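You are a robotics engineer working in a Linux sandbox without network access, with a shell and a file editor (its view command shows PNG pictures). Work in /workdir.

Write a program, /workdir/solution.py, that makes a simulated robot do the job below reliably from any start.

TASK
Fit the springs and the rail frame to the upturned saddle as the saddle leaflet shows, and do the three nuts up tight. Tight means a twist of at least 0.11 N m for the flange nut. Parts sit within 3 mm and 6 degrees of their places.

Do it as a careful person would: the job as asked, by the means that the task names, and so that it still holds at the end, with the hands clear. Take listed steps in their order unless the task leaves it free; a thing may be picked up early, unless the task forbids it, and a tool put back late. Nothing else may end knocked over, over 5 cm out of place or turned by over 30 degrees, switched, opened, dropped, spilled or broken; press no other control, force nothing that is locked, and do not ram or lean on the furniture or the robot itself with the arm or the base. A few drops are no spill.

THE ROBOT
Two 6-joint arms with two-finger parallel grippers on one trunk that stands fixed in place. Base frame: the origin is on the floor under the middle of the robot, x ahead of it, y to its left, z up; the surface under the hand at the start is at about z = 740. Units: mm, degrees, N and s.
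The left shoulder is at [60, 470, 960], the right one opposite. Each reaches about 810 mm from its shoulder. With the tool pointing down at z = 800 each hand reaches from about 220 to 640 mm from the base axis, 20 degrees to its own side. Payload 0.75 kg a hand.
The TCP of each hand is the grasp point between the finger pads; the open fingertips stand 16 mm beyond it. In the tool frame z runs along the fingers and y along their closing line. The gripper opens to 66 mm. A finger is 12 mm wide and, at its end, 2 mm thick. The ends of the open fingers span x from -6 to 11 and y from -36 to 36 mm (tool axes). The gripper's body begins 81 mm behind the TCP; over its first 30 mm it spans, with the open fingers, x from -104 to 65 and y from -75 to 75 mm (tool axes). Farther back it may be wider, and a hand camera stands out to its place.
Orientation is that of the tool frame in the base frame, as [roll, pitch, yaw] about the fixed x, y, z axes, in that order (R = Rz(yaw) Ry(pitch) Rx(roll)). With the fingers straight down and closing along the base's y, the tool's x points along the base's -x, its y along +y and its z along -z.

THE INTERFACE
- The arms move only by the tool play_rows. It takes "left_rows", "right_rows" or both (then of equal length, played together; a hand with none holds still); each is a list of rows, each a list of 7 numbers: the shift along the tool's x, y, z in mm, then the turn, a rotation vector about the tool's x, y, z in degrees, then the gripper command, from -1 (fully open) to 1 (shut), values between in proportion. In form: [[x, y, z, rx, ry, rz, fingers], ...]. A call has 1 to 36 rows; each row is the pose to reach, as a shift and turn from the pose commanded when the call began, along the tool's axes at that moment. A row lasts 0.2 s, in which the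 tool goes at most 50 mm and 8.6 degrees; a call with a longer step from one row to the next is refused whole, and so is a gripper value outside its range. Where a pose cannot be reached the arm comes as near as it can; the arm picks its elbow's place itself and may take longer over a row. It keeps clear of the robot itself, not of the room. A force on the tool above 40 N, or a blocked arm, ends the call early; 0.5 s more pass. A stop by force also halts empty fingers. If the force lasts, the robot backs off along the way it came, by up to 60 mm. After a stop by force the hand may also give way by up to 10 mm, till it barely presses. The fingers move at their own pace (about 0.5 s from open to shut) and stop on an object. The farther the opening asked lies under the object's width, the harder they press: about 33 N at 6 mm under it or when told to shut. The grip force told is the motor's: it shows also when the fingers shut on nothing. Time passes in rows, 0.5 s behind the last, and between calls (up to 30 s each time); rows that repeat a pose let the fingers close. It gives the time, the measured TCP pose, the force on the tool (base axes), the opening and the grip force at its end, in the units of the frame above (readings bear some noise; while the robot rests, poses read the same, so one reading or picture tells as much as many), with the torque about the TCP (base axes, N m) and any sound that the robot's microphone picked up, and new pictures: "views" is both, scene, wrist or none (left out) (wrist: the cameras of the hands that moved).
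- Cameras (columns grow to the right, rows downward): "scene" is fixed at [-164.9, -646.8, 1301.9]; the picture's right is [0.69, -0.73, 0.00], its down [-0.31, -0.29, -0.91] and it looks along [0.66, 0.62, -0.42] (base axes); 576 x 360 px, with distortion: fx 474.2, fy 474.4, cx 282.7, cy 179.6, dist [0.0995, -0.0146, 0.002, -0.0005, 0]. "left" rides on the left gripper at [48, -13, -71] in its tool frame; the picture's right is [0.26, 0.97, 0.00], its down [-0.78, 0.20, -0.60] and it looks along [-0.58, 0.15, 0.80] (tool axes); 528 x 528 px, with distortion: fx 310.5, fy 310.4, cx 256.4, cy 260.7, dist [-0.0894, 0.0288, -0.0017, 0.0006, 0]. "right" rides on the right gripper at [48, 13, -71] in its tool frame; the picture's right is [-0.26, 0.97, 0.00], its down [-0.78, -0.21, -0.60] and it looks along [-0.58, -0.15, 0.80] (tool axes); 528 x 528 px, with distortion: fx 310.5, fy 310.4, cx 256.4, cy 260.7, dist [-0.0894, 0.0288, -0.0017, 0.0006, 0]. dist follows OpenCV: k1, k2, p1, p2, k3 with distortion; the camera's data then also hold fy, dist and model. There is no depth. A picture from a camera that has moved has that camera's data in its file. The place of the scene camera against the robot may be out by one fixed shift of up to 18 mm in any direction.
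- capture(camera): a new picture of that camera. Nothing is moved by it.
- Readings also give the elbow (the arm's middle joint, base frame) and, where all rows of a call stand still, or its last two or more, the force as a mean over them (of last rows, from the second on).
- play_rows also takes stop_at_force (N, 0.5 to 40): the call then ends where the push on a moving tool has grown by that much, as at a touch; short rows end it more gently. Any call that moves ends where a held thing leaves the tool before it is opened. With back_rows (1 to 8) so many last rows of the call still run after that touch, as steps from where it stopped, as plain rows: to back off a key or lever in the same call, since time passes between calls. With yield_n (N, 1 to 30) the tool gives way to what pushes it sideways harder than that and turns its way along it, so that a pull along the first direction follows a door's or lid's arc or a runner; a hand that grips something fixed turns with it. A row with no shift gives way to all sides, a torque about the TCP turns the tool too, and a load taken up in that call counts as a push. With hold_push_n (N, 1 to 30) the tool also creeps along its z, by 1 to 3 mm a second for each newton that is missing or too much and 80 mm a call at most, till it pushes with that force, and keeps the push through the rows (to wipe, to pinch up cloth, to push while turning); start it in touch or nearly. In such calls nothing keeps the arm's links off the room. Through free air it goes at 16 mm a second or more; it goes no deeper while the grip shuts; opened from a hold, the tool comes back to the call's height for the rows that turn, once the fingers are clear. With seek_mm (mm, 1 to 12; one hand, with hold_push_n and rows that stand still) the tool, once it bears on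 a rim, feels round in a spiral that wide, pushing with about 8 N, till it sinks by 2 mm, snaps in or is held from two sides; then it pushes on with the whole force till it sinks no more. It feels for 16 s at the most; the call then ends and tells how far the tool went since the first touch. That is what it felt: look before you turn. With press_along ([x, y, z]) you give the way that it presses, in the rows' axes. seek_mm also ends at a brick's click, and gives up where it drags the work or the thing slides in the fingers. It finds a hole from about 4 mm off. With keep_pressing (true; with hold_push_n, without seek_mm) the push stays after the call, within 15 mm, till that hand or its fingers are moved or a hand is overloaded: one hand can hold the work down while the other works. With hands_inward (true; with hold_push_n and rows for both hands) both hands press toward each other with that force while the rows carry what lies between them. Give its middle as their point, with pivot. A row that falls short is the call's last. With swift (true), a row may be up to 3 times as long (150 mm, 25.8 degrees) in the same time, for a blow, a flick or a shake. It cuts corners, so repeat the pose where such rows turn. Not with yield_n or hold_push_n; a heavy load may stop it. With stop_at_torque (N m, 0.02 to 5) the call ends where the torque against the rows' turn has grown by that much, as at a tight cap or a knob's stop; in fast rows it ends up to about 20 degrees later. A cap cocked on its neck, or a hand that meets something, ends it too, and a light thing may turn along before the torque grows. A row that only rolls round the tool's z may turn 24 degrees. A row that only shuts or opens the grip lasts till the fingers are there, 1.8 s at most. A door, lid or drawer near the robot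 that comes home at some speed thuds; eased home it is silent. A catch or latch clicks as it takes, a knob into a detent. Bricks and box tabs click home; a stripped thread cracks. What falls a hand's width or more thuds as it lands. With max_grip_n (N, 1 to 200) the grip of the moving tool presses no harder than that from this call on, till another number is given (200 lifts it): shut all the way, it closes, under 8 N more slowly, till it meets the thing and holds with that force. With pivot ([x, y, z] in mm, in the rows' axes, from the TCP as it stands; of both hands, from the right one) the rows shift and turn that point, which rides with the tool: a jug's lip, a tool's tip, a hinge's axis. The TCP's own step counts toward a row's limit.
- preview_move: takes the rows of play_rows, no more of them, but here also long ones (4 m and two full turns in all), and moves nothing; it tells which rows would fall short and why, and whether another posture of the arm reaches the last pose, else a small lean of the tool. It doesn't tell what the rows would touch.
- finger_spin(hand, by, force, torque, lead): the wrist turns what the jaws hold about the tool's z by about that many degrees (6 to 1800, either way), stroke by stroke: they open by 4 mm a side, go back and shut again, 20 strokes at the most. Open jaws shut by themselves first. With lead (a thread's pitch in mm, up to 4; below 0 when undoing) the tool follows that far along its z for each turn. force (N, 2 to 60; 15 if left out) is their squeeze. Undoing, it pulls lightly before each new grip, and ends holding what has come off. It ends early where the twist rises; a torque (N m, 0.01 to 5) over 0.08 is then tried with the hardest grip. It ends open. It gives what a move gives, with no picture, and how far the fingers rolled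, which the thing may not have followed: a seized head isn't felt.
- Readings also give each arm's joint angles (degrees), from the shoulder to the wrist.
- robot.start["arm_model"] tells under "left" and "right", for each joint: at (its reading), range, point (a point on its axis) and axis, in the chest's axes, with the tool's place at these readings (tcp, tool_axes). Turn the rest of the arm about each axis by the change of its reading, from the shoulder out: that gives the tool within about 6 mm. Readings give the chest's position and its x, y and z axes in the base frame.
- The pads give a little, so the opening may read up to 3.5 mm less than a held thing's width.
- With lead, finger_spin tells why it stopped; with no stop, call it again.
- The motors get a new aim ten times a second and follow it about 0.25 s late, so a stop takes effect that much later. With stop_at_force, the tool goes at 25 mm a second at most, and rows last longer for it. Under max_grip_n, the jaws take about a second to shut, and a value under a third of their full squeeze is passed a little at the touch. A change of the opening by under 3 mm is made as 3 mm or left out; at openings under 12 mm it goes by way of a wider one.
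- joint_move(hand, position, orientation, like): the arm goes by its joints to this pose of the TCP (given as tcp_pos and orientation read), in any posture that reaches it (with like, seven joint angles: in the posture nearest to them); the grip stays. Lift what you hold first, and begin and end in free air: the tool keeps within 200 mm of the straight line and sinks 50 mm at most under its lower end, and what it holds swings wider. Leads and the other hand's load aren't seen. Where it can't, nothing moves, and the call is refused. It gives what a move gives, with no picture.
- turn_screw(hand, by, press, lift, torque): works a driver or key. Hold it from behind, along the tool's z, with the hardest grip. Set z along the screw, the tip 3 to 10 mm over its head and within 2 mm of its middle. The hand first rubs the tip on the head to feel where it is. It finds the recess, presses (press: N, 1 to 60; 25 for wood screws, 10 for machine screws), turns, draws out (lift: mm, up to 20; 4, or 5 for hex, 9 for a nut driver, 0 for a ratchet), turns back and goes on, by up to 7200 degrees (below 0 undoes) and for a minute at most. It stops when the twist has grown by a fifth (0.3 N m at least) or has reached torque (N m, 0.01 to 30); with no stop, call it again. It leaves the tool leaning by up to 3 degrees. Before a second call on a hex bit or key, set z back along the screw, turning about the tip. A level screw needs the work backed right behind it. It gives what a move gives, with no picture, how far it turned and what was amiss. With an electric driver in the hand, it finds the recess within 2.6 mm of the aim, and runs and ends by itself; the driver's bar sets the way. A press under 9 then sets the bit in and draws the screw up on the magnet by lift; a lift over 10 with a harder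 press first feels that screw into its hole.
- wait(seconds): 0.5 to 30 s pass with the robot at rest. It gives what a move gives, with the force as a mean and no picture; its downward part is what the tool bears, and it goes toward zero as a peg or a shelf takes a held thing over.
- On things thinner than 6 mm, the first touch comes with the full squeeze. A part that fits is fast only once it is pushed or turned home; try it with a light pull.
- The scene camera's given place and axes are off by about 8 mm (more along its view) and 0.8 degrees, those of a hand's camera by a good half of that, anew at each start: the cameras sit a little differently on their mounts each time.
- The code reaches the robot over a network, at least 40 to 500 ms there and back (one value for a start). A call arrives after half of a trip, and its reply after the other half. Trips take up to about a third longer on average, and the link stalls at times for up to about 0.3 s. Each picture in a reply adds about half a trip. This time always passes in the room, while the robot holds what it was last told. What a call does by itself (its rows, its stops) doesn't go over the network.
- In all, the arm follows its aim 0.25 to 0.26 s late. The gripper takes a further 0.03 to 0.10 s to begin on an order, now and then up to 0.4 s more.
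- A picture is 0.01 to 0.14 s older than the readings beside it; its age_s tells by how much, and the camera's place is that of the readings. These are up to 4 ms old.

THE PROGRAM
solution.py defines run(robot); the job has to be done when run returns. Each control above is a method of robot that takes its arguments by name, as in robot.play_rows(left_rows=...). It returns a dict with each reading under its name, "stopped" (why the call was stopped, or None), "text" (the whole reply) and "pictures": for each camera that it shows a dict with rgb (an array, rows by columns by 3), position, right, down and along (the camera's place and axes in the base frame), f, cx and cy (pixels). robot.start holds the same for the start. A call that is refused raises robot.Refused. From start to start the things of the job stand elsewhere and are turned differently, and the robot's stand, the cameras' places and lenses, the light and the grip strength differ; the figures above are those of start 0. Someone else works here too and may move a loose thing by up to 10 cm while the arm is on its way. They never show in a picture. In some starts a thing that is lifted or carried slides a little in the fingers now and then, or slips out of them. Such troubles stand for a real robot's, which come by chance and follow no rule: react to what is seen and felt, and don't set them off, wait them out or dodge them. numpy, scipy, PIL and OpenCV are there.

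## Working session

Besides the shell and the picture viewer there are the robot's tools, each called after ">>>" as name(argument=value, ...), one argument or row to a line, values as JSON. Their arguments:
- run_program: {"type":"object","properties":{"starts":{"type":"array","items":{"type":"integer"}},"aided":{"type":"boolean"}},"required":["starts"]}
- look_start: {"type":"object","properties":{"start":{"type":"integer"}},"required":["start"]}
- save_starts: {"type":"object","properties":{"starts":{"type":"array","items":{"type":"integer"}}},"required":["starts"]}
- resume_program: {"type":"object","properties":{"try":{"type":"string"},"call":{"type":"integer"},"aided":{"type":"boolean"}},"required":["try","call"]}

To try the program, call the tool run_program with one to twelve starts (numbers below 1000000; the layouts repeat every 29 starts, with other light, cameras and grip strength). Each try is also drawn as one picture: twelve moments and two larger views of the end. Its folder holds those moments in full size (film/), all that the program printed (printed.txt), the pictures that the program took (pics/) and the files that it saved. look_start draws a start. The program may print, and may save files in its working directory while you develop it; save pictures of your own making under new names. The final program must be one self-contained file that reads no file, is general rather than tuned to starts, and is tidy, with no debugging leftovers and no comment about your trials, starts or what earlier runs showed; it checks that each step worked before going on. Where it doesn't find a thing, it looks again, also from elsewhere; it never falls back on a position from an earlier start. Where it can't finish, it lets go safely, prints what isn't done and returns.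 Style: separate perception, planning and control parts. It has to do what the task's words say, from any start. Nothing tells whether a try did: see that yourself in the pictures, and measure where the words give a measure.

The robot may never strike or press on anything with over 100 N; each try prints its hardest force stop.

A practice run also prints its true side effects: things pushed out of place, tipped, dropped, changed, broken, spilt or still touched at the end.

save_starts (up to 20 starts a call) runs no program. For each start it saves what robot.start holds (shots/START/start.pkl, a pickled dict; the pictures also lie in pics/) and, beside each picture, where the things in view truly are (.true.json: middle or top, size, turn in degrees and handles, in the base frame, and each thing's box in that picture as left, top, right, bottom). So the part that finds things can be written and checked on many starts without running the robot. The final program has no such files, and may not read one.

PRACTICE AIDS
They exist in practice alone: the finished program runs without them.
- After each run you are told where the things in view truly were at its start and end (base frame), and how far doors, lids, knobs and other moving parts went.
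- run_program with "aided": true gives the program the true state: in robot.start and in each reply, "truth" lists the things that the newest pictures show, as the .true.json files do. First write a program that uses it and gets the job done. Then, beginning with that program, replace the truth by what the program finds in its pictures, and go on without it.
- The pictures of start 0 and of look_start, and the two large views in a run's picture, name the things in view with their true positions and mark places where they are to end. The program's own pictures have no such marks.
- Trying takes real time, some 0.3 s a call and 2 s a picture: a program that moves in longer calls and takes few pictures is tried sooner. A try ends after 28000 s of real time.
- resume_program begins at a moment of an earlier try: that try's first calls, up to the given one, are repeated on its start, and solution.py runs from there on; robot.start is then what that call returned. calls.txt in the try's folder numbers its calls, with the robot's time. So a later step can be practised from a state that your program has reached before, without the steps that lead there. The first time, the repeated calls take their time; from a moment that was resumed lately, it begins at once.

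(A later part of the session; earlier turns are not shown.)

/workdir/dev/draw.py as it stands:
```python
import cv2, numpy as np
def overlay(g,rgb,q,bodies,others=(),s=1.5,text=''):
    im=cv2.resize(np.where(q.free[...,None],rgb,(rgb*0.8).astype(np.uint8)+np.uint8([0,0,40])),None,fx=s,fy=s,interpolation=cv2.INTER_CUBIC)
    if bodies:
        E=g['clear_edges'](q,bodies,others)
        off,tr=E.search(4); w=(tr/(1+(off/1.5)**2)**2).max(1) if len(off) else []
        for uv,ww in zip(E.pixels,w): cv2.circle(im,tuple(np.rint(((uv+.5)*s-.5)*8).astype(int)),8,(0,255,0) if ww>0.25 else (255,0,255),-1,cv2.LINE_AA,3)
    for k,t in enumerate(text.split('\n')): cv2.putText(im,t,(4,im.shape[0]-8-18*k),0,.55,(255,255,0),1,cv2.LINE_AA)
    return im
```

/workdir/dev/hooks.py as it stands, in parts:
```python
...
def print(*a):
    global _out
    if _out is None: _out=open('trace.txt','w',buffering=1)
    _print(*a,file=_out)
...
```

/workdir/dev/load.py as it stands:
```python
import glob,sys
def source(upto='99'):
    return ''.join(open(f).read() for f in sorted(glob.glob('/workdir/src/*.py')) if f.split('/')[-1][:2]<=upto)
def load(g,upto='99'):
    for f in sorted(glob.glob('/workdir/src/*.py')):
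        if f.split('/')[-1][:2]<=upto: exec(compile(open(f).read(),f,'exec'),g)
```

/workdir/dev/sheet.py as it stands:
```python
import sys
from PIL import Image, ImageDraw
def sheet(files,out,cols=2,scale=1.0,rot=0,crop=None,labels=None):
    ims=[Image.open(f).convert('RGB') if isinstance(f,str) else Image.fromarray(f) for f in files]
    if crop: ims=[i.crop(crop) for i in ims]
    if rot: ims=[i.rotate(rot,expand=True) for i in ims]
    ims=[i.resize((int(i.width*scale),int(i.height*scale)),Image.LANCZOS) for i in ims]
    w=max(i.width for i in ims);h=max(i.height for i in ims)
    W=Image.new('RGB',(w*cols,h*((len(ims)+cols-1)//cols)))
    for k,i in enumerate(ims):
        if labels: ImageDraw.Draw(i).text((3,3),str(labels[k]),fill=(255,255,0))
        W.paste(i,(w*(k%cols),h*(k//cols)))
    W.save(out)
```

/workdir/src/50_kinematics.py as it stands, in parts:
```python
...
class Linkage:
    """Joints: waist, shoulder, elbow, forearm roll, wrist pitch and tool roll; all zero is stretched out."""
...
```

```bash
cd /workdir && head -4 runs/016_start9/trace.txt | cut -c1-120; grep -E "PLAN|MISS|NUT|STROKE|TEXT|SOUND|STEP|FREE|CHECK" runs/016_start9/trace.txt | cut -c1-200 | sed "s/'//g" | awk 'NR<=125'
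```

```text
PLAN flange nut right cost 2.3 pitch 5 yaw 30->90 from [75.6 -239.1 8.0]
  l t=390 c1 rt5 tip [-180.9 473.1 244.2] err [0.7 -0.2 -1.4 0.4 -0.0 0.1] q [-20 -97 108 1 79 -19] bias [0.1 0.1 -0.3 0
  r t=394 c2 rt8 tip [76.5 -240.5 68.3] err [0.8 -1.4 1.7 -0.0 -0.1 0.1] q [15 -41 67 1 60 -16] bias [0.0 -0.1 -0.1 -0.0
  see#0 right share 0.67 n 237 d [-0.7 0.8 -0.2 0.1 0.0 -0.0] |u| 1.2 sd [0.24 0.31 0.30] wood 0.33 saddle [0.2 -0.4 0.3
PLAN flange nut right cost 2.3 pitch 5 yaw 30->90 from [75.6 -239.1 8.0]
    MISS [-1.30 -1.03 0.63 0.15 -0.12 -0.32] hold [-0.3 -0.0 0.4 -0.2 -0.9 0.1]
    MISS [0.31 0.15 0.45 0.39 -0.57 -0.40] hold [-0.3 -0.0 0.3 -0.2 -0.9 0.1]
    MISS [-6.12] hold [-0.3 -0.0 0.3 -0.3 -1.1 0.1]
NUT z 75.9 yaw 60 truth [([-26 -90 80], -30.0, 0), ([-26 4 56], -90.0, 0)]
STROKE 0 True turned 240 13.3 [-0.08 -0.02 0.02] [2 2 1] lag [0.0 -1.2 -0.5 -0.1 0.1 0.4]
NUT z 75.4 yaw 1 truth [([-26 -90 79], 90.0, 0), ([-26 4 56], -90.0, 0)]
STROKE 1 True turned 240 12.9 [0.17 -0.02 0.00] [2 2 -0] lag [0.1 -1.2 -0.7 -0.1 0.0 0.2]
NUT z 74.9 yaw 59 truth [([-26 -91 78], -150.0, 0), ([-26 4 56], -90.0, 0)]
STROKE 2 True turned 240 13.3 [0.02 -0.24 0.04] [-3 -2 0] lag [0.1 -1.2 -0.5 -0.1 0.0 0.2]
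NUT z 74.1 yaw 59 truth [([-25 -91 77], -30.0, 0), ([-25 4 56], -90.0, 0)]
STROKE 3 True turned 240 13.3 [0.20 0.02 -0.01] [-0 0 0] lag [-0.0 -1.1 -0.8 -0.1 0.3 0.1]
NUT z 73.6 yaw 57 truth [([-26 -91 77], 90.0, 0), ([-26 4 56], -90.0, 0)]
STROKE 4 True turned 240 13.3 [0.12 -0.22 0.00] [-3 -2 -1] lag [0.0 -1.2 -0.6 0.0 0.0 0.2]
NUT z 72.8 yaw 0 truth [([-26 -91 76], -149.0, 0), ([-25 3 56], -90.0, 0)]
STROKE 5 True turned 240 12.9 [0.23 -0.11 -0.01] [-2 -2 -1] lag [0.1 -1.1 -0.8 -0.1 -0.0 0.2]
NUT z 71.9 yaw 59 truth [([-26 -91 75], -29.0, 0), ([-26 3 56], -90.0, 0)]
STROKE 6 True turned 240 13.3 [0.17 -0.27 0.02] [-6 -3 -2] lag [-0.1 -1.0 -0.7 -0.2 0.1 -0.1]
NUT z 71.1 yaw 4 truth [([-27 -91 74], 91.0, 0), ([-26 3 56], -90.0, 0)]
STROKE 7 True turned 240 13.3 [-0.05 -0.26 0.09] [0 2 -0] lag [-0.1 -1.2 -0.7 -0.1 0.3 0.3]
NUT z 70.5 yaw 2 truth [([-27 -91 73], -149.0, 0), ([-26 3 56], -91.0, 0)]
STROKE 8 True turned 240 13.3 [-0.12 -0.13 0.08] [3 2 0] lag [-0.1 -1.2 -0.6 0.1 0.2 0.2]
NUT z 69.7 yaw 6 truth [([-27 -91 72], -29.0, 0), ([-26 3 56], -90.0, 0)]
   TEXT {swift: True, stop_at_torque: 0.13} stopped in row 3 (right hand): the torque grew by the amount asked; the commanded pose is now the measured one | 
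STROKE 9 False turned 20 13.3 [0.12 -0.19 -0.09] [-2 -2 0] lag [0.0 0.0 0.0 0.0 0.0 0.0]
NUT z 69.2 yaw 42 truth [([-27 -91 72], -48.0, 0), ([-26 4 56], -90.0, 0)]
   TEXT {swift: True, stop_at_torque: 0.13} stopped in row 3 (right hand): the torque grew by the amount asked; the commanded pose is now the measured one | 
STROKE 10 False turned 2 13.3 [0.08 -0.20 -0.02] [-2 -1 1] lag [0.0 0.0 0.0 0.0 0.0 0.0]
NUT z 69.3 yaw 40 truth [([-28 -91 72], -49.0, 0), ([-26 3 56], -91.0, 0)]
   TEXT {swift: True, stop_at_torque: 0.13} stopped in row 3 (right hand): the torque grew by the amount asked; the commanded pose is now the measured one | 
STROKE 11 False turned 2 13.3 [0.19 -0.13 0.00] [-2 -2 0] lag [0.0 0.0 0.0 0.0 0.0 0.0]
NUT z 69.3 yaw 40 truth [([-28 -91 72], -49.0, 0), ([-26 3 56], -91.0, 0)]
   TEXT {swift: True, stop_at_torque: 0.13} stopped in row 16 (right hand): the held thing left the tool; the commanded pose is now the measured one | 
STROKE 12 False turned 221 0.0 [0.15 -0.15 -0.01] [-4 -2 -0] lag [0.0 0.0 0.0 0.0 0.0 0.0]
NUT z 68.7 yaw 58 truth [([-26 -89 72], -49.0, 0), ([-25 6 56], -90.0, 0)]
CHECKPOINT seated10 after call 67
FREE [0.19 -0.16 -0.04]
STEP 2 yaw 1.7 14.4 27.9 [0.09 -0.23 0.07] [-4 -3 -0] lag [-0.0 -0.4 0.2 0.0 -0.2 0.2] [([-26 -89 72], -49.0, 0), ([-26 6 56], -90.0, 0)]
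STEP 4 yaw 3.7 14.4 27.6 [-0.10 0.07 0.04] [1 1 -0] lag [0.0 -0.4 0.1 -0.1 -0.2 0.3] [([-26 -89 72], -49.0, 0), ([-26 6 56], -90.0, 0)]
STEP 6 yaw 6.0 14.1 28.2 [0.01 -0.09 0.05] [0 0 1] lag [-0.1 -0.4 0.1 0.2 -0.1 -0.2] [([-26 -89 72], -49.0, 0), ([-26 6 56], -90.0, 0)]
STEP 8 yaw 8.1 14.1 27.4 [-0.15 0.06 -0.03] [1 2 -0] lag [-0.0 -0.3 -0.0 0.1 0.0 -0.2] [([-26 -89 72], -49.0, 0), ([-26 6 56], -90.0, 0)]
STEP 10 yaw 9.9 13.7 28.9 [0.03 -0.13 -0.04] [-0 -0 -2] lag [-0.1 -0.3 -0.1 0.1 0.1 -0.0] [([-26 -89 72], -49.0, 0), ([-26 6 56], -91.0, 0)]
STEP 12 yaw 12.2 13.7 28.2 [-0.08 0.05 -0.02] [1 1 -1] lag [-0.0 -0.3 -0.1 -0.0 0.0 -0.2] [([-27 -89 72], -49.0, 0), ([-26 6 56], -91.0, 0)]
STEP 14 yaw 13.8 13.3 28.0 [-0.13 0.17 -0.02] [5 3 -0] lag [-0.1 -0.2 -0.2 -0.1 0.1 0.1] [([-27 -89 72], -49.0, 0), ([-26 6 56], -91.0, 0)]
STEP 16 yaw 15.4 13.3 28.2 [-0.15 0.17 0.10] [6 4 0] lag [-0.0 -0.2 -0.2 -0.2 0.1 0.6] [([-27 -89 72], -49.0, 0), ([-26 6 56], -91.0, 0)]
STEP 18 yaw 16.9 13.3 27.6 [-0.12 0.19 0.16] [6 4 -0] lag [-0.0 -0.2 -0.2 -0.2 0.2 1.1] [([-27 -89 72], -49.0, 0), ([-26 6 56], -91.0, 0)]
STEP 20 yaw 18.3 13.3 28.2 [-0.03 -0.01 0.24] [3 3 -1] lag [-0.1 -0.2 -0.2 -0.2 0.2 1.7] [([-27 -89 72], -49.0, 0), ([-26 6 56], -91.0, 0)]
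STEP 22 yaw 19.8 13.3 28.2 [-0.03 0.07 0.30] [1 1 -0] lag [-0.1 -0.1 -0.3 -0.2 0.2 2.2] [([-27 -89 72], -49.0, 0), ([-26 6 56], -91.0, 0)]
STEP 24 yaw 21.5 13.3 28.4 [0.09 -0.01 0.36] [-3 -2 0] lag [-0.1 -0.1 -0.3 -0.2 0.2 2.5] [([-27 -89 72], -49.0, 0), ([-26 5 56], -91.0, 0)]
STEP 26 yaw 23.7 13.7 28.3 [0.04 0.00 0.37] [-1 -0 -1] lag [-0.1 -0.1 -0.3 -0.2 0.2 2.3] [([-27 -89 72], -49.0, 0), ([-26 5 56], -91.0, 0)]
STEP 28 yaw 25.6 13.7 28.4 [0.09 -0.01 0.32] [-2 -2 -0] lag [-0.1 -0.1 -0.3 -0.2 0.3 2.4] [([-27 -89 72], -50.0, 0), ([-26 5 56], -91.0, 0)]
STEP 30 yaw 27.7 14.1 28.1 [-0.09 0.11 0.31] [-2 0 -1] lag [-0.1 -0.1 -0.4 -0.2 0.3 2.3] [([-27 -89 72], -50.0, 0), ([-26 5 56], -91.0, 0)]
NUT z 69.0 yaw 54 truth [([-27 -89 72], -50.0, 0), ([-26 5 56], -91.0, 0)]
FREE [0.10 -0.20 0.04]
STEP 2 yaw 1.8 14.4 28.1 [-0.03 -0.11 0.04] [0 1 -1] lag [-0.0 -0.3 0.0 -0.0 -0.1 0.2] [([-28 -89 72], -50.0, 0), ([-26 5 56], -91.0, 0)]
STEP 4 yaw 3.8 14.1 27.8 [-0.11 0.14 0.03] [1 1 0] lag [-0.0 -0.3 0.0 -0.1 -0.1 0.3] [([-28 -89 72], -50.0, 0), ([-26 5 56], -91.0, 0)]
STEP 6 yaw 5.8 13.7 28.2 [-0.26 0.18 -0.01] [5 4 -1] lag [-0.0 -0.2 -0.1 -0.1 0.0 0.2] [([-28 -89 72], -50.0, 0), ([-26 5 56], -91.0, 0)]
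STEP 8 yaw 8.0 13.7 28.0 [-0.24 0.17 -0.04] [6 4 -0] lag [-0.0 -0.2 -0.2 -0.2 0.1 0.1] [([-28 -89 72], -50.0, 0), ([-26 5 56], -91.0, 0)]
STEP 10 yaw 9.8 13.3 27.9 [-0.23 0.15 -0.04] [4 4 -0] lag [-0.1 -0.1 -0.3 -0.2 0.2 0.3] [([-28 -89 72], -50.0, 0), ([-26 5 56], -91.0, 0)]
STEP 12 yaw 11.9 13.3 28.6 [-0.10 0.23 -0.03] [5 5 1] lag [-0.1 -0.1 -0.3 0.0 0.3 -0.0] [([-28 -89 72], -50.0, 0), ([-26 5 56], -91.0, 0)]
STEP 14 yaw 13.1 13.3 28.1 [-0.23 0.11 0.10] [3 3 0] lag [-0.1 -0.1 -0.4 0.0 0.3 0.8] [([-28 -89 72], -50.0, 0), ([-26 5 56], -91.0, 0)]
STEP 16 yaw 14.5 13.3 27.8 [-0.17 0.16 0.21] [4 3 0] lag [-0.1 -0.0 -0.5 0.0 0.5 1.4] [([-28 -89 72], -50.0, 0), ([-26 5 56], -91.0, 0)]
STEP 18 yaw 16.3 13.3 27.8 [0.29 -0.12 0.23] [-5 -4 -1] lag [-0.2 0.0 -0.6 0.0 0.4 1.5] [([-28 -89 72], -50.0, 0), ([-26 5 56], -91.0, 0)]
STEP 20 yaw 17.4 13.3 27.6 [-0.09 0.12 0.37] [-3 -2 -0] lag [-0.2 0.0 -0.6 0.0 0.4 2.4] [([-28 -89 72], -50.0, 0), ([-26 5 56], -91.0, 0)]
STEP 22 yaw 19.6 13.7 27.9 [-0.14 0.18 0.35] [1 1 -0] lag [-0.2 0.0 -0.6 0.0 0.4 2.2] [([-28 -89 72], -50.0, 0), ([-26 5 56], -91.0, 0)]
STEP 24 yaw 21.6 13.7 28.5 [-0.13 0.18 0.35] [2 2 0] lag [-0.2 0.0 -0.6 0.0 0.4 2.2] [([-28 -89 72], -50.0, 0), ([-26 5 56], -91.0, 0)]
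STEP 26 yaw 23.5 14.1 28.1 [-0.07 0.19 0.32] [2 1 -1] lag [-0.2 0.1 -0.7 0.1 0.6 2.3] [([-28 -89 72], -51.0, 0), ([-26 5 56], -91.0, 0)]
STEP 28 yaw 25.6 14.1 28.2 [0.20 -0.15 0.31] [-5 -2 -1] lag [-0.2 0.1 -0.7 0.1 0.6 2.2] [([-28 -89 72], -51.0, 0), ([-26 5 56], -91.0, 0)]
STEP 30 yaw 27.6 14.4 28.0 [-0.14 0.20 0.29] [1 1 1] lag [-0.2 0.1 -0.6 0.1 0.6 2.2] [([-28 -89 72], -51.0, 0), ([-26 5 56], -91.0, 0)]
NUT z 69.3 yaw 54 truth [([-28 -89 72], -51.0, 0), ([-26 5 56], -91.0, 0)]
PLAN flange nut right cost 1.3 pitch 25 yaw 30->44 from [74.9 -301.0 7.5]
    MISS [-2.32 2.63 -2.11 0.97 0.40 0.86] hold [1.6 -0.2 0.1 0.1 0.1 0.1]
    MISS [-1.45 1.41 2.25 0.21 0.54 0.49] hold [1.6 -0.2 -0.1 0.1 -0.1 0.2]
    MISS [-2.28 1.17 2.19 0.43 0.30 0.78] hold [1.6 -0.2 0.3 0.2 0.4 0.1]
    MISS [0.24] hold [1.4 -0.2 0.6 0.1 1.9 0.1]
   TEXT {hold_push_n: 4, seek_mm: 3, press_along: [0.44706384267340615, 0.011069906540018482, 0.8944335513291544], views: wrist} None | 
    MISS [0.02] hold [1.4 -0.2 0.7 0.1 2.8 0.1]
    MISS [-5.39 2.16 4.57 -0.24 0.78 0.25] hold [1.3 -0.2 0.6 0.0 2.7 0.1]
    MISS [-2.85 0.92 2.95 0.21 0.05 0.34] hold [1.4 -0.2 0.6 0.0 3.2 0.1]
    MISS [-2.21 -0.95 4.83 -0.07 -0.59 0.29] hold [1.4 -0.2 0.6 0.0 3.3 0.1]
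    MISS [-7.73] hold [1.4 -0.2 0.6 0.0 3.2 0.1]
NUT z 104.6 yaw 16 truth [([35 80 110], -75.0, 0), ([-26 5 56], -91.0, 0)]
STROKE 0 True turned 61 15.6 [0.32 -0.36 0.14] [1 1 -1] lag [-0.1 1.5 -5.4 0.4 4.8 -1.5]
NUT z 104.6 yaw 13 truth [([35 78 109], -136.0, 0), ([-26 4 56], -91.0, 0)]
STROKE 1 True turned 61 0.0 [0.20 -0.11 -0.01] [-0 -2 -2] lag [0.9 -1.3 -0.6 0.4 1.3 0.3]
STROKE 2 True turned 61 0.0 [0.08 -0.23 -0.02] [-2 -4 -2] lag [0.9 -1.2 -0.7 0.1 1.4 0.5]
STROKE 3 True turned 61 0.0 [0.09 -0.26 0.06] [4 3 -2] lag [1.0 -1.0 -1.1 0.3 1.7 0.5]
   TEXT {swift: True, stop_at_torque: 0.13} None | 
STROKE 4 False turned 3 0.0 [-0.10 0.25 0.14] [-4 -4 6] lag [0.0 0.0 0.0 0.0 0.0 0.0]
NUT z 104.1 yaw 5 truth [([31 82 109], -156.0, 0), ([-27 5 56], -89.0, 0)]
   TEXT {swift: True, stop_at_torque: 0.13} stopped in row 3 (right hand): the torque grew by the amount asked; the commanded pose is now the measured one | 
STROKE 5 False turned 5 11.4 [0.04 -0.10 -0.28] [-12 -9 -1] lag [0.0 0.0 0.0 0.0 0.0 0.0]
NUT z 104.4 yaw 50 truth [([35 85 109], -163.0, 0), ([-23 9 56], -89.0, 0)]
STROKE 6 True turned 58 12.9 [-0.08 0.20 -0.01] [9 8 1] lag [0.3 0.1 -0.9 -0.7 0.9 2.3]
STROKE 7 True turned 58 12.9 [-0.18 -0.02 0.00] [11 12 -0] lag [0.4 0.1 -1.1 -1.1 1.7 2.8]
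STROKE 8 True turned 59 12.9 [0.22 -0.02 0.02] [-4 -5 -0] lag [0.5 0.3 -1.3 -0.9 0.9 2.5]
NUT z 103.8 yaw 58 truth [([35 82 109], 39.0, 0), ([-25 6 56], -90.0, 0)]
STROKE 9 True turned 59 12.9 [0.19 -0.19 0.03] [2 2 1] lag [0.3 -0.1 -1.2 -1.2 1.0 2.8]
   TEXT {swift: True, stop_at_torque: 0.13} None | 
STROKE 10 False turned -1 0.0 [-0.11 0.23 0.09] [-1 -0 3] lag [0.0 0.0 0.0 0.0 0.0 0.0]
NUT z 103.7 yaw 11 truth [([33 82 109], -10.0, 0), ([-27 6 56], -90.0, 0)]
STROKE 11 True turned 60 15.6 [-0.16 0.32 0.04] [5 5 2] lag [-0.1 -0.5 -0.8 -0.0 -0.5 -0.1]
STROKE 12 True turned 61 0.0 [0.15 -0.03 0.00] [-14 -15 -1] lag [-0.4 -0.0 -2.1 0.2 0.2 -0.3]
NUT z 103.2 yaw 10 truth [([-10 24 56], -90.0, 0)]
STROKE 13 True turned 61 0.0 [-0.23 0.10 0.00] [8 11 1] lag [-0.9 -0.8 -0.0 -0.3 -0.3 0.1]
STROKE 14 True turned 63 0.0 [0.23 -0.08 0.06] [-12 -12 -2] lag [-0.8 -0.2 -0.3 -0.1 0.0 -0.2]
STROKE 15 True turned 63 0.0 [-0.18 0.16 0.00] [9 11 2] lag [-0.8 -0.2 -0.8 0.1 0.6 -0.2]
STROKE 16 True turned 64 0.0 [0.14 -0.04 0.01] [-3 -4 -0] lag [-0.3 0.1 -1.2 0.0 0.6 -0.3]
NUT z 102.4 yaw 59 truth [([-10 25 56], -90.0, 0)]
STROKE 17 True turned 63 0.0 [-0.15 0.27 0.00] [11 14 5] lag [-0.1 0.1 -1.3 0.1 0.8 -0.0]
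STROKE 18 True turned 63 0.0 [-0.23 0.05 -0.04] [2 2 -0] lag [-0.3 -0.9 0.6 -0.1 -0.7 -0.3]
STROKE 19 True turned 63 0.0 [-0.18 0.17 -0.01] [9 11 1] lag [-0.2 -0.4 -0.5 -0.1 0.2 -0.1]
STROKE 20 True turned 62 0.0 [-0.08 0.14 -0.03] [4 5 1] lag [-0.1 -0.3 -0.2 -0.1 -0.0 -0.0]
NUT z 101.5 yaw 48 truth [([-9 26 56], -89.0, 0)]
STROKE 21 True turned 62 0.0 [-0.16 0.16 -0.04] [6 8 2] lag [-0.2 -0.3 -0.6 -0.1 0.3 -0.1]
STROKE 22 True turned 61 0.0 [-0.12 0.07 -0.05] [6 6 0] lag [-0.3 -0.2 -0.8 0.0 0.3 -0.3]
STROKE 23 True turned 61 0.0 [-0.18 0.11 -0.04] [5 7 0] lag [-0.1 -0.0 -1.2 -0.2 0.7 -0.1]
STROKE 24 True turned 61 0.0 [0.10 -0.08 0.03] [-10 -11 -0] lag [-0.2 -0.0 -0.2 -0.2 -0.1 -0.1]
NUT z 100.6 yaw 43 truth [([-9 26 56], -89.0, 0)]
STROKE 25 True turned 61 0.0 [-0.13 0.18 -0.04] [9 11 -0] lag [-0.1 0.1 -1.7 -0.2 1.1 0.1]
STROKE 26 True turned 60 0.0 [-0.17 0.20 -0.09] [10 12 1] lag [-0.2 -0.4 -0.8 0.1 0.5 0.0]
STROKE 27 True turned 61 0.0 [-0.10 0.19 -0.05] [10 11 1] lag [-0.1 -0.2 -1.3 -0.1 0.9 -0.2]
STROKE 28 True turned 61 0.0 [-0.13 0.21 -0.04] [0 1 0] lag [-0.2 -0.3 -0.8 -0.1 0.3 -0.2]
NUT z 99.8 yaw 41 truth [([-9 26 56], -89.0, 0)]
STROKE 29 True turned 60 0.0 [-0.24 0.09 -0.10] [8 11 1] lag [-0.1 -0.3 -0.8 -0.1 0.5 -0.0]
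```

```bash
cd /workdir && n=$(grep -n "PLAN flange nut right cost 1.3" runs/016_start9/trace.txt | cut -d: -f1); sed -n "$n,+85p" runs/016_start9/trace.txt | grep -v "fit(" | cut -c1-200 | sed "s/'//g"
```

```text
PLAN flange nut right cost 1.3 pitch 25 yaw 30->44 from [74.9 -301.0 7.5]
  r t=621 c109 rt752 tip [73.5 -299.6 65.2] err [-1.7 1.5 -2.6 0.8 0.5 -0.1] q [3 -49 83 21 43 -42] bias [0.0 0.9 0.2 -0.2 0.0 0.2] F [-6 0 -2] op 66.1 gf 0.1
  see#22 right share 0.71 n 161 d [1.0 0.6 -0.2 -0.0 -0.3 -0.1] |u| 1.7 sd [0.25 0.26 0.28] wood 0.33 saddle [-1.3 1.1 -0.9]
  r t=624 c110 rt755 tip [74.9 -300.7 23.3] err [-0.1 0.3 -0.7 0.4 0.1 0.0] q [4 -47 91 28 25 -51] bias [0.1 0.9 0.2 -0.5 0.0 0.4] F [5 -1 -1] op 24.3 gf 0.1
  see#23 right share 0.66 n 119 d [0.6 0.4 -0.1 -0.0 -0.1 0.1] |u| 1.2 sd [0.20 0.20 0.24] wood 0.33 saddle [-1.3 1.1 -0.9]
  r t=626 c111 rt757 tip [74.0 -299.5 12.2] err [-1.2 1.6 -1.1 0.3 0.4 0.3] q [4 -45 92 29 24 -52] bias [0.1 0.9 0.2 -0.6 -0.1 0.5] F [2 1 -1] op 24.3 gf 0.1
  r t=627 c112 rt758 tip [75.7 -299.2 14.1] err [0.4 1.8 0.7 0.5 -0.2 0.1] q [4 -45 92 29 24 -53] bias [0.1 0.9 0.2 -0.9 -0.1 0.8] F [-1 0 -2] op 24.3 gf 0.0
  r t=629 c113 rt758 tip [75.8 -298.7 14.3] err [0.4 2.2 0.9 0.6 -0.2 0.1] q [4 -45 92 30 24 -53] bias [0.1 0.9 0.2 -1.3 -0.1 1.1] F [2 -0 -1] op 24.3 gf 0.1
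  r t=632 c115 rt767 tip [76.4 -300.4 44.5] err [0.3 0.1 0.2 0.1 -0.2 -0.1] q [4 -49 91 25 27 -49] bias [0.1 0.9 0.2 -1.4 -0.0 1.2] F [-2 -1 -0] op 13.3 gf 27.8
  see#24 right share 0.67 n 102 d [0.8 -0.1 -0.8 -0.2 -0.2 0.2] |u| 2.2 sd [0.29 0.25 0.21] wood 0.33 saddle [-1.3 1.1 -0.9]
  r t=637 c116 rt773 tip [37.9 77.5 142.0] err [2.1 -1.9 5.3 -0.4 -1.1 -0.7] q [45 -31 36 -2 60 1] bias [0.0 1.0 0.1 -1.0 -0.0 0.9] F [0 0 1] op 13.3 gf 27.8
  r t=639 c117 rt775 tip [38.5 78.8 124.6] err [2.3 -2.3 1.6 -0.6 -0.8 -0.8] q [45 -30 38 -2 58 1] bias [0.0 1.1 0.1 -0.7 -0.0 0.7] F [-0 0 -1] op 13.3 gf 28.2
  see#25 right share 0.55 n 270 d [-0.2 -0.2 0.8 -0.1 0.0 -0.1] |u| 1.3 sd [0.34 0.32 0.34] wood 0.35 saddle [-1.1 1.1 -1.0]
    MISS [-2.32 2.63 -2.11 0.97 0.40 0.86] hold [1.6 -0.2 0.1 0.1 0.1 0.1]
  r t=641 c118 rt778 tip [37.6 79.9 120.7] err [1.5 -1.1 -2.5 -0.4 -0.4 -0.4] q [45 -30 39 -1 56 1] bias [-0.0 1.0 0.1 -0.5 0.0 0.5] F [2 3 -2] op 13.3 gf 28.0
  see#26 right share 0.54 n 270 d [0.0 -0.0 0.2 0.0 0.0 -0.1] |u| 0.7 sd [0.28 0.26 0.25] wood 0.35 saddle [-1.0 1.1 -1.0]
    MISS [-1.45 1.41 2.25 0.21 0.54 0.49] hold [1.6 -0.2 -0.1 0.1 -0.1 0.2]
  r t=642 c119 rt781 tip [38.3 79.9 121.3] err [1.9 -1.3 0.4 -0.2 -0.5 -0.3] q [45 -30 39 -1 56 1] bias [-0.0 1.0 0.1 -0.5 0.0 0.5] F [7 5 0] op 13.3 gf 27.8
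  see#27 right share 0.54 n 268 d [0.1 -0.0 -0.0 -0.0 0.0 -0.1] |u| 0.8 sd [0.25 0.23 0.25] wood 0.35 saddle [-0.9 1.0 -1.0]
    MISS [-2.28 1.17 2.19 0.43 0.30 0.78] hold [1.6 -0.2 0.3 0.2 0.4 0.1]
  r t=644 c120 rt784 tip [37.2 78.9 119.4] err [1.0 -1.9 -1.4 -0.5 -0.2 -0.3] q [45 -30 39 -1 56 1] bias [-0.0 1.0 0.1 -0.5 0.0 0.5] F [-8 -7 -2] op 13.3 gf 27.3
  see#28 right share 0.54 n 277 d [-0.0 -0.0 0.2 -0.0 -0.0 -0.0] |u| 0.5 sd [0.23 0.21 0.22] wood 0.35 saddle [-0.8 1.0 -0.9]
  r t=647 c121 rt794 tip [40.2 81.0 118.7] err [3.8 -0.2 9.3 0.5 -1.1 -0.4] q [45 -30 41 -1 54 0] bias [-0.0 1.0 0.1 -0.5 0.0 0.5] F [4 4 5] op 13.3 gf 28.3
  see#29 right share 0.57 n 258 d [-0.1 0.0 0.3 -0.0 -0.0 -0.1] |u| 1.7 sd [0.26 0.26 0.28] wood 0.35 saddle [0.1 0.3 -0.2]
    MISS [0.24] hold [1.4 -0.2 0.6 0.1 1.9 0.1]
   TEXT {hold_push_n: 4, seek_mm: 3, press_along: [0.44706384267340615, 0.011069906540018482, 0.8944335513291544], views: wrist} None | 
  see#30 right share 0.59 n 243 d [-0.1 0.0 0.1 -0.0 -0.0 0.0] |u| 0.9 sd [0.27 0.27 0.28] wood 0.35 saddle [0.5 -0.0 0.2]
    MISS [0.02] hold [1.4 -0.2 0.7 0.1 2.8 0.1]
  r t=667 c123 rt882 tip [48.5 84.0 126.7] err [4.8 0.5 -2.2 0.3 -0.8 -0.3] q [45 -30 39 -1 53 -1] bias [-0.0 0.9 0.2 -0.5 0.3 0.5] F [-2 -2 1] op 13.3 gf 27.8
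  r t=669 c124 rt889 tip [41.0 78.7 118.9] err [5.2 -2.1 -4.9 0.2 -0.8 -0.3] q [45 -32 45 -0 49 -2] bias [0.1 0.8 0.1 -0.4 0.6 0.5] F [-0 -2 2] op 13.3 gf 27.6
  see#31 right share 0.58 n 242 d [-0.1 -0.1 0.2 -0.1 -0.0 0.0] |u| 0.6 sd [0.27 0.26 0.33] wood 0.35 saddle [0.5 -0.0 0.2]
    MISS [-5.39 2.16 4.57 -0.24 0.78 0.25] hold [1.3 -0.2 0.6 0.0 2.7 0.1]
  r t=671 c125 rt895 tip [38.5 80.0 120.6] err [2.8 -0.8 -3.0 0.1 -0.4 -0.3] q [45 -32 44 0 50 -2] bias [0.1 0.8 0.0 -0.3 0.8 0.5] F [-1 -1 1] op 13.3 gf 27.4
  see#32 right share 0.57 n 257 d [-0.1 -0.1 0.2 -0.0 0.0 -0.0] |u| 0.6 sd [0.24 0.23 0.29] wood 0.35 saddle [0.6 -0.0 0.3]
    MISS [-2.85 0.92 2.95 0.21 0.05 0.34] hold [1.4 -0.2 0.6 0.0 3.2 0.1]
  r t=673 c126 rt898 tip [37.7 81.6 118.9] err [1.9 0.8 -1.2 0.1 -0.3 0.0] q [45 -32 44 1 50 -2] bias [0.1 0.8 0.0 -0.3 0.8 0.5] F [4 5 2] op 13.3 gf 27.9
  see#33 right share 0.57 n 257 d [0.1 0.1 0.0 0.0 0.0 -0.0] |u| 0.6 sd [0.22 0.21 0.27] wood 0.35 saddle [0.5 -0.0 0.2]
    MISS [-2.21 -0.95 4.83 -0.07 -0.59 0.29] hold [1.4 -0.2 0.6 0.0 3.3 0.1]
  r t=674 c127 rt906 tip [35.9 80.6 114.5] err [0.3 -0.0 -9.1 -0.4 -0.1 -0.0] q [45 -32 46 -0 49 -2] bias [0.1 0.6 -0.0 -0.2 1.0 0.5] F [10 9 0] op 13.3 gf 27.5
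  see#34 right share 0.53 n 263 d [0.0 0.1 -0.0 -0.0 -0.0 0.0] |u| 0.4 sd [0.23 0.22 0.24] wood 0.35 saddle [0.5 -0.0 0.2]
  r t=677 c128 rt918 tip [36.3 81.2 111.0] err [0.8 0.4 1.3 0.1 -0.3 0.1] q [45 -32 46 0 48 -2] bias [0.1 0.6 -0.0 -0.2 1.0 0.5] F [-1 0 4] op 13.3 gf 27.9
  see#35 right share 0.55 n 254 d [-0.1 0.0 -0.0 -0.0 -0.0 0.0] |u| 0.5 sd [0.27 0.28 0.22] wood 0.35 saddle [0.4 0.2 0.0]
    MISS [-7.73] hold [1.4 -0.2 0.6 0.0 3.2 0.1]
  r t=678 c129 rt926 tip [36.3 81.3 111.0] err [-0.0 0.1 0.1 0.0 -0.0 -0.0] q [45 -32 46 0 48 -2] bias [0.1 0.6 -0.0 -0.2 1.0 0.5] F [-6 -5 2] op 13.3 gf 27.8
  r t=683 c131 rt935 tip [35.7 76.8 123.0] err [0.3 -3.2 -6.9 -0.6 0.4 0.0] q [41 -25 28 14 68 -39] bias [0.2 0.6 -0.2 -0.2 1.0 0.5] F [-7 -6 -4] op 28.1 gf 0.0
  r t=685 c132 rt937 tip [35.6 78.4 112.1] err [0.4 -1.7 -6.1 -0.3 0.3 0.1] q [41 -25 30 15 66 -40] bias [0.2 0.5 -0.3 -0.2 1.1 0.6] F [-8 -6 -2] op 28.1 gf 0.1
  see#36 right share 0.60 n 423 d [0.1 0.2 -0.7 0.1 -0.1 0.1] |u| 1.9 sd [0.25 0.29 0.16] wood 0.36 saddle [0.3 0.5 -0.2]
NUT z 104.6 yaw 16 truth [([35 80 110], -75.0, 0), ([-26 5 56], -91.0, 0)]
  r t=688 c133 rt939 tip [37.7 78.2 105.4] err [2.1 -1.9 -5.1 -0.3 -0.1 -0.5] q [45 -28 38 -0 56 -2] bias [0.2 0.4 -0.3 -0.1 1.2 0.5] F [-3 -3 -2] op 28.1 gf 0.1
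SHUT 15.6 [-0.04 0.08 -0.04] [3 1 -0]
  r t=692 c135 rt959 tip [30.3 76.4 112.7] err [1.7 5.3 4.3 1.5 -1.5 -0.2] q [52 -12 5 -22 85 65] bias [0.2 0.4 -0.3 -0.1 1.2 0.5] F [1 1 -1] op 15.6 gf 28.0
STROKE 0 True turned 61 15.6 [0.32 -0.36 0.14] [1 1 -1] lag [-0.1 1.5 -5.4 0.4 4.8 -1.5]
  r t=696 c137 rt976 tip [30.2 69.8 110.1] err [3.3 -3.4 1.8 -0.1 -0.6 0.0] q [38 -11 4 21 87 -67] bias [0.3 0.8 -1.0 0.0 1.5 0.8] F [-2 -2 -1] op 27.7 gf 0.3
  see#37 right share 0.63 n 552 d [1.0 0.4 0.2 0.3 -0.1 0.1] |u| 2.2 sd [0.36 0.40 0.12] wood 0.35 saddle [0.2 0.1 -1.1]
NUT z 104.6 yaw 13 truth [([35 78 109], -136.0, 0), ([-26 4 56], -91.0, 0)]
SHUT 0.0 [0.11 -0.20 -0.08] [-2 -2 0]
  r t=701 c139 rt998 tip [43.0 74.9 107.2] err [6.6 -3.9 -2.9 -0.1 -0.2 -0.9] q [45 -28 38 -1 57 -0] bias [0.3 0.8 -1.0 0.0 1.5 0.8] F [-0 -2 -2] op 0.0 gf 21.7
STROKE 1 True turned 61 0.0 [0.20 -0.11 -0.01] [-0 -2 -2] lag [0.9 -1.3 -0.6 0.4 1.3 0.3]
  r t=704 c141 rt1008 tip [29.9 71.7 106.9] err [1.0 -1.1 -1.6 -0.1 -0.0 -0.0] q [38 -9 0 22 89 -65] bias [0.3 0.8 -1.0 0.0 1.5 0.8] F [-1 -0 -1] op 28.1 gf 0.0
SHUT 0.0 [0.13 -0.19 -0.05] [-1 -2 1]
  r t=709 c143 rt1023 tip [42.7 76.0 108.3] err [6.0 -3.0 -1.6 0.2 -0.1 -0.8] q [45 -28 38 -1 57 1] bias [0.3 0.8 -1.0 0.0 1.5 0.8] F [-2 -4 -2] op 0.0 gf 22.0
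STROKE 2 True turned 61 0.0 [0.08 -0.23 -0.02] [-2 -4 -2] lag [0.9 -1.2 -0.7 0.1 1.4 0.5]
  r t=713 c145 rt1035 tip [30.5 72.9 109.2] err [0.5 -0.7 0.7 -0.1 -0.3 -0.0] q [38 -11 4 21 87 -65] bias [0.3 1.2 -1.8 0.1 1.9 0.9] F [4 2 -0] op 28.1 gf 0.1
SHUT 0.0 [-0.15 -0.03 -0.01] [0 -0 2]
  r t=718 c147 rt1053 tip [44.3 75.6 107.4] err [7.6 -3.4 -2.4 0.1 -0.2 -1.0] q [45 -28 37 -1 57 2] bias [0.3 1.2 -1.8 0.1 1.9 0.9] F [4 3 -2] op 0.0 gf 22.0
STROKE 3 True turned 61 0.0 [0.09 -0.26 0.06] [4 3 -2] lag [1.0 -1.0 -1.1 0.3 1.7 0.5]
  r t=722 c149 rt1066 tip [31.3 75.2 114.2] err [0.2 0.7 5.7 0.2 -0.5 0.1] q [38 -10 0 21 88 -64] bias [0.3 1.3 -1.9 0.1 1.9 0.9] F [-1 -2 1] op 28.1 gf 0.2
SHUT 0.0 [-0.23 0.19 0.09] [2 0 5]
   TEXT {swift: True, stop_at_torque: 0.13} None | 
  r t=724 c151 rt1074 tip [34.9 73.7 114.2] err [0.2 -6.0 4.7 0.1 -0.1 57.5] q [38 -10 0 21 88 -61] bias [0.0 1.5 0.4 0.0 0.1 0.0] F [-4 -4 6] op 0.0 gf 21.9
```

```bash
cd /workdir && grep -h "see#" runs/016_start9/trace.txt | awk '{print $1,$4,$6}' | tr '\n' ';' | cut -c1-1500; echo; for r in 013_start9 013_start0; do grep -h "see#" runs/$r/trace.txt | awk '{print $4}' | sort -n | head -8 | tr '\n' ' '; echo; done; ls -l --time-style=full-iso runs/013_start*/{solution.py,log.pkl,film.png} runs/007_start*/{solution.py,log.pkl}| awk '{print $7,$9}'; grep -n "c1[0-9] \|c2[0-9] " runs/016_start9/trace.txt | cut -c1-40; n=$(grep -n "STROKE 10 False turned -1" runs/016_start9/trace.txt | cut -d: -f1); sed -n "$n,+14p" runs/016_start9/trace.txt | grep -v "fit(" | cut -c1-200; python3 - <<'E'
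import sys; sys.path.insert(0,'/workdir/dev')
from off import *
L=Linkage(pickle.load(open('/workdir/shots/0/start.pkl','rb')),'left'); print(L.low,L.high)
E
```

```text
see#0 0.67 237;see#1 0.56 180;see#2 0.57 145;see#3 0.54 366;see#4 0.55 365;see#5 0.55 324;see#6 0.69 408;see#7 0.70 352;see#8 0.70 358;see#9 0.71 358;see#10 0.70 357;see#11 0.70 356;see#12 0.71 352;see#13 0.69 356;see#14 0.69 359;see#15 0.67 360;see#16 0.64 490;see#17 0.60 527;see#18 0.61 550;see#19 0.69 347;see#20 0.68 360;see#21 0.68 374;see#22 0.71 161;see#23 0.66 119;see#24 0.67 102;see#25 0.55 270;see#26 0.54 270;see#27 0.54 268;see#28 0.54 277;see#29 0.57 258;see#30 0.59 243;see#31 0.58 242;see#32 0.57 257;see#33 0.57 257;see#34 0.53 263;see#35 0.55 254;see#36 0.60 423;see#37 0.63 552;see#38 0.66 446;see#39 0.57 515;see#40 0.62 501;see#41 0.66 511;see#42 0.23 462;see#43 0.25 382;see#44 0.30 358;see#45 0.30 350;see#46 0.26 386;see#47 0.27 404;see#48 0.29 401;see#49 0.23 352;see#50 0.26 320;see#51 0.25 344;see#52 0.25 357;see#53 0.25 373;

0.51 0.54 0.54 0.55 0.57 0.58 0.58 0.59 
0.53 0.55 0.55 0.55 0.56 0.56 0.57 0.58 
11:22:58.876151682 runs/007_start0/log.pkl
11:22:15.885350483 runs/007_start0/solution.py
11:23:05.918450279 runs/007_start16/log.pkl
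11:22:22.850896765 runs/007_start16/solution.py
11:23:07.124193582 runs/007_start3/log.pkl
11:22:23.008961698 runs/007_start3/solution.py
11:23:04.512855444 runs/007_start7/log.pkl
11:22:23.517723272 runs/007_start7/solution.py
00:00:00.000000000 runs/013_start0/film.png
13:05:40.001637526 runs/013_start0/log.pkl
12:57:32.521354267 runs/013_start0/solution.py
00:00:00.000000000 runs/013_start9/film.png
13:05:46.649637807 runs/013_start9/log.pkl
12:57:33.935381708 runs/013_start9/solution.py
24:  r t=413 c10 rt35 tip [-25.4 -89.7 7
28:  r t=415 c11 rt46 tip [-26.0 -89.3 7
29:  r t=420 c13 rt51 tip [-25.7 -89.9 1
30:  r t=422 c14 rt53 tip [-25.5 -89.5 8
34:  r t=424 c15 rt54 tip [-25.7 -90.4 7
36:  r t=430 c17 rt80 tip [-25.3 -89.5 7
38:  r t=436 c19 rt85 tip [-26.1 -90.4 7
43:  r t=442 c21 rt117 tip [-26.1 -91.4 
45:  r t=447 c23 rt123 tip [-26.1 -90.6 
50:  r t=454 c25 rt155 tip [-25.8 -90.8 
52:  r t=459 c27 rt161 tip [-25.2 -90.9 
57:  r t=466 c29 rt193 tip [-26.2 -90.6 
STROKE 10 False turned -1 0.0 [-0.11 0.23 0.09] [-1 -0 3] lag [0.0 0.0 0.0 0.0 0.0 0.0]
  r t=771 c177 rt1254 tip [29.1 75.1 98.8] err [-0.8 -1.9 -9.5 -0.4 0.4 -0.3] q [39 -12 9 21 83 -64] bias [0.0 4.6 -5.9 0.0 2.2 0.4] F [9 7 -2] op 28.1 gf 0.1
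  see#41 right share 0.66 n 511 d [1.0 -1.8 -0.3 0.0 0.2 -0.1] |u| 2.1 sd [0.26 0.29 0.12] wood 0.35 saddle [-0.6 -0.5 0.2]
NUT z 103.7 yaw 11 truth [('[33 82 109]', -10.0, 0), ('[-27 6 56]', -90.0, 0)]
SHUT 15.6 [-0.19 0.16 0.02] [14 12 1]
  r t=776 c179 rt1288 tip [38.1 87.3 99.1] err [4.7 6.7 -10.4 -0.4 0.7 -0.4] q [46 -25 33 -2 59 5] bias [0.0 4.6 -5.9 0.0 2.2 0.4] F [5 5 2] op 15.6 gf 27.9
STROKE 11 True turned 60 15.6 [-0.16 0.32 0.04] [5 5 2] lag [-0.1 -0.5 -0.8 -0.0 -0.5 -0.1]
  r t=780 c181 rt1297 tip [33.2 75.8 106.1] err [2.6 -1.5 -2.4 0.3 -0.7 0.1] q [39 -13 8 21 83 -64] bias [0.1 6.5 -9.5 -0.0 3.8 0.9] F [1 -0 1] op 27.7 gf 0.1
SHUT 0.0 [-0.10 0.01 0.04] [6 4 0]
  r t=784 c183 rt1321 tip [39.1 91.1 97.1] err [5.2 11.3 -11.9 -0.4 0.7 -0.8] q [46 -24 31 -3 60 6] bias [0.1 6.5 -9.5 -0.0 3.8 0.9] F [-14 -15 -1] op 0.0 gf 22.2
STROKE 12 True turned 61 0.0 [0.15 -0.03 0.00] [-14 -15 -1] lag [-0.4 -0.0 -2.1 0.2 0.2 -0.3]
  r t=788 c185 rt1344 tip [30.4 77.9 96.2] err [-1.1 0.2 -12.2 0.1 -0.3 0.6] q [39 -13 11 21 81 -64] bias [0.1 8.0 -13.2 -0.1 5.6 1.6] F [-4 -3 -3] op 28.1 gf 0.0
  see#42 right share 0.23 n 462 d [-5.7 0.8 -5.2 -0.5 1.2 0.4] |u| 4.6 sd [0.36 0.38 0.25] wood 0.34 saddle [-0.6 -0.5 0.2]
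[-174.98 -182.81   -9.2  -174.97 -105.06 -175.06] [175.02  -8.81 166.8  175.03 125.94 174.94]
```

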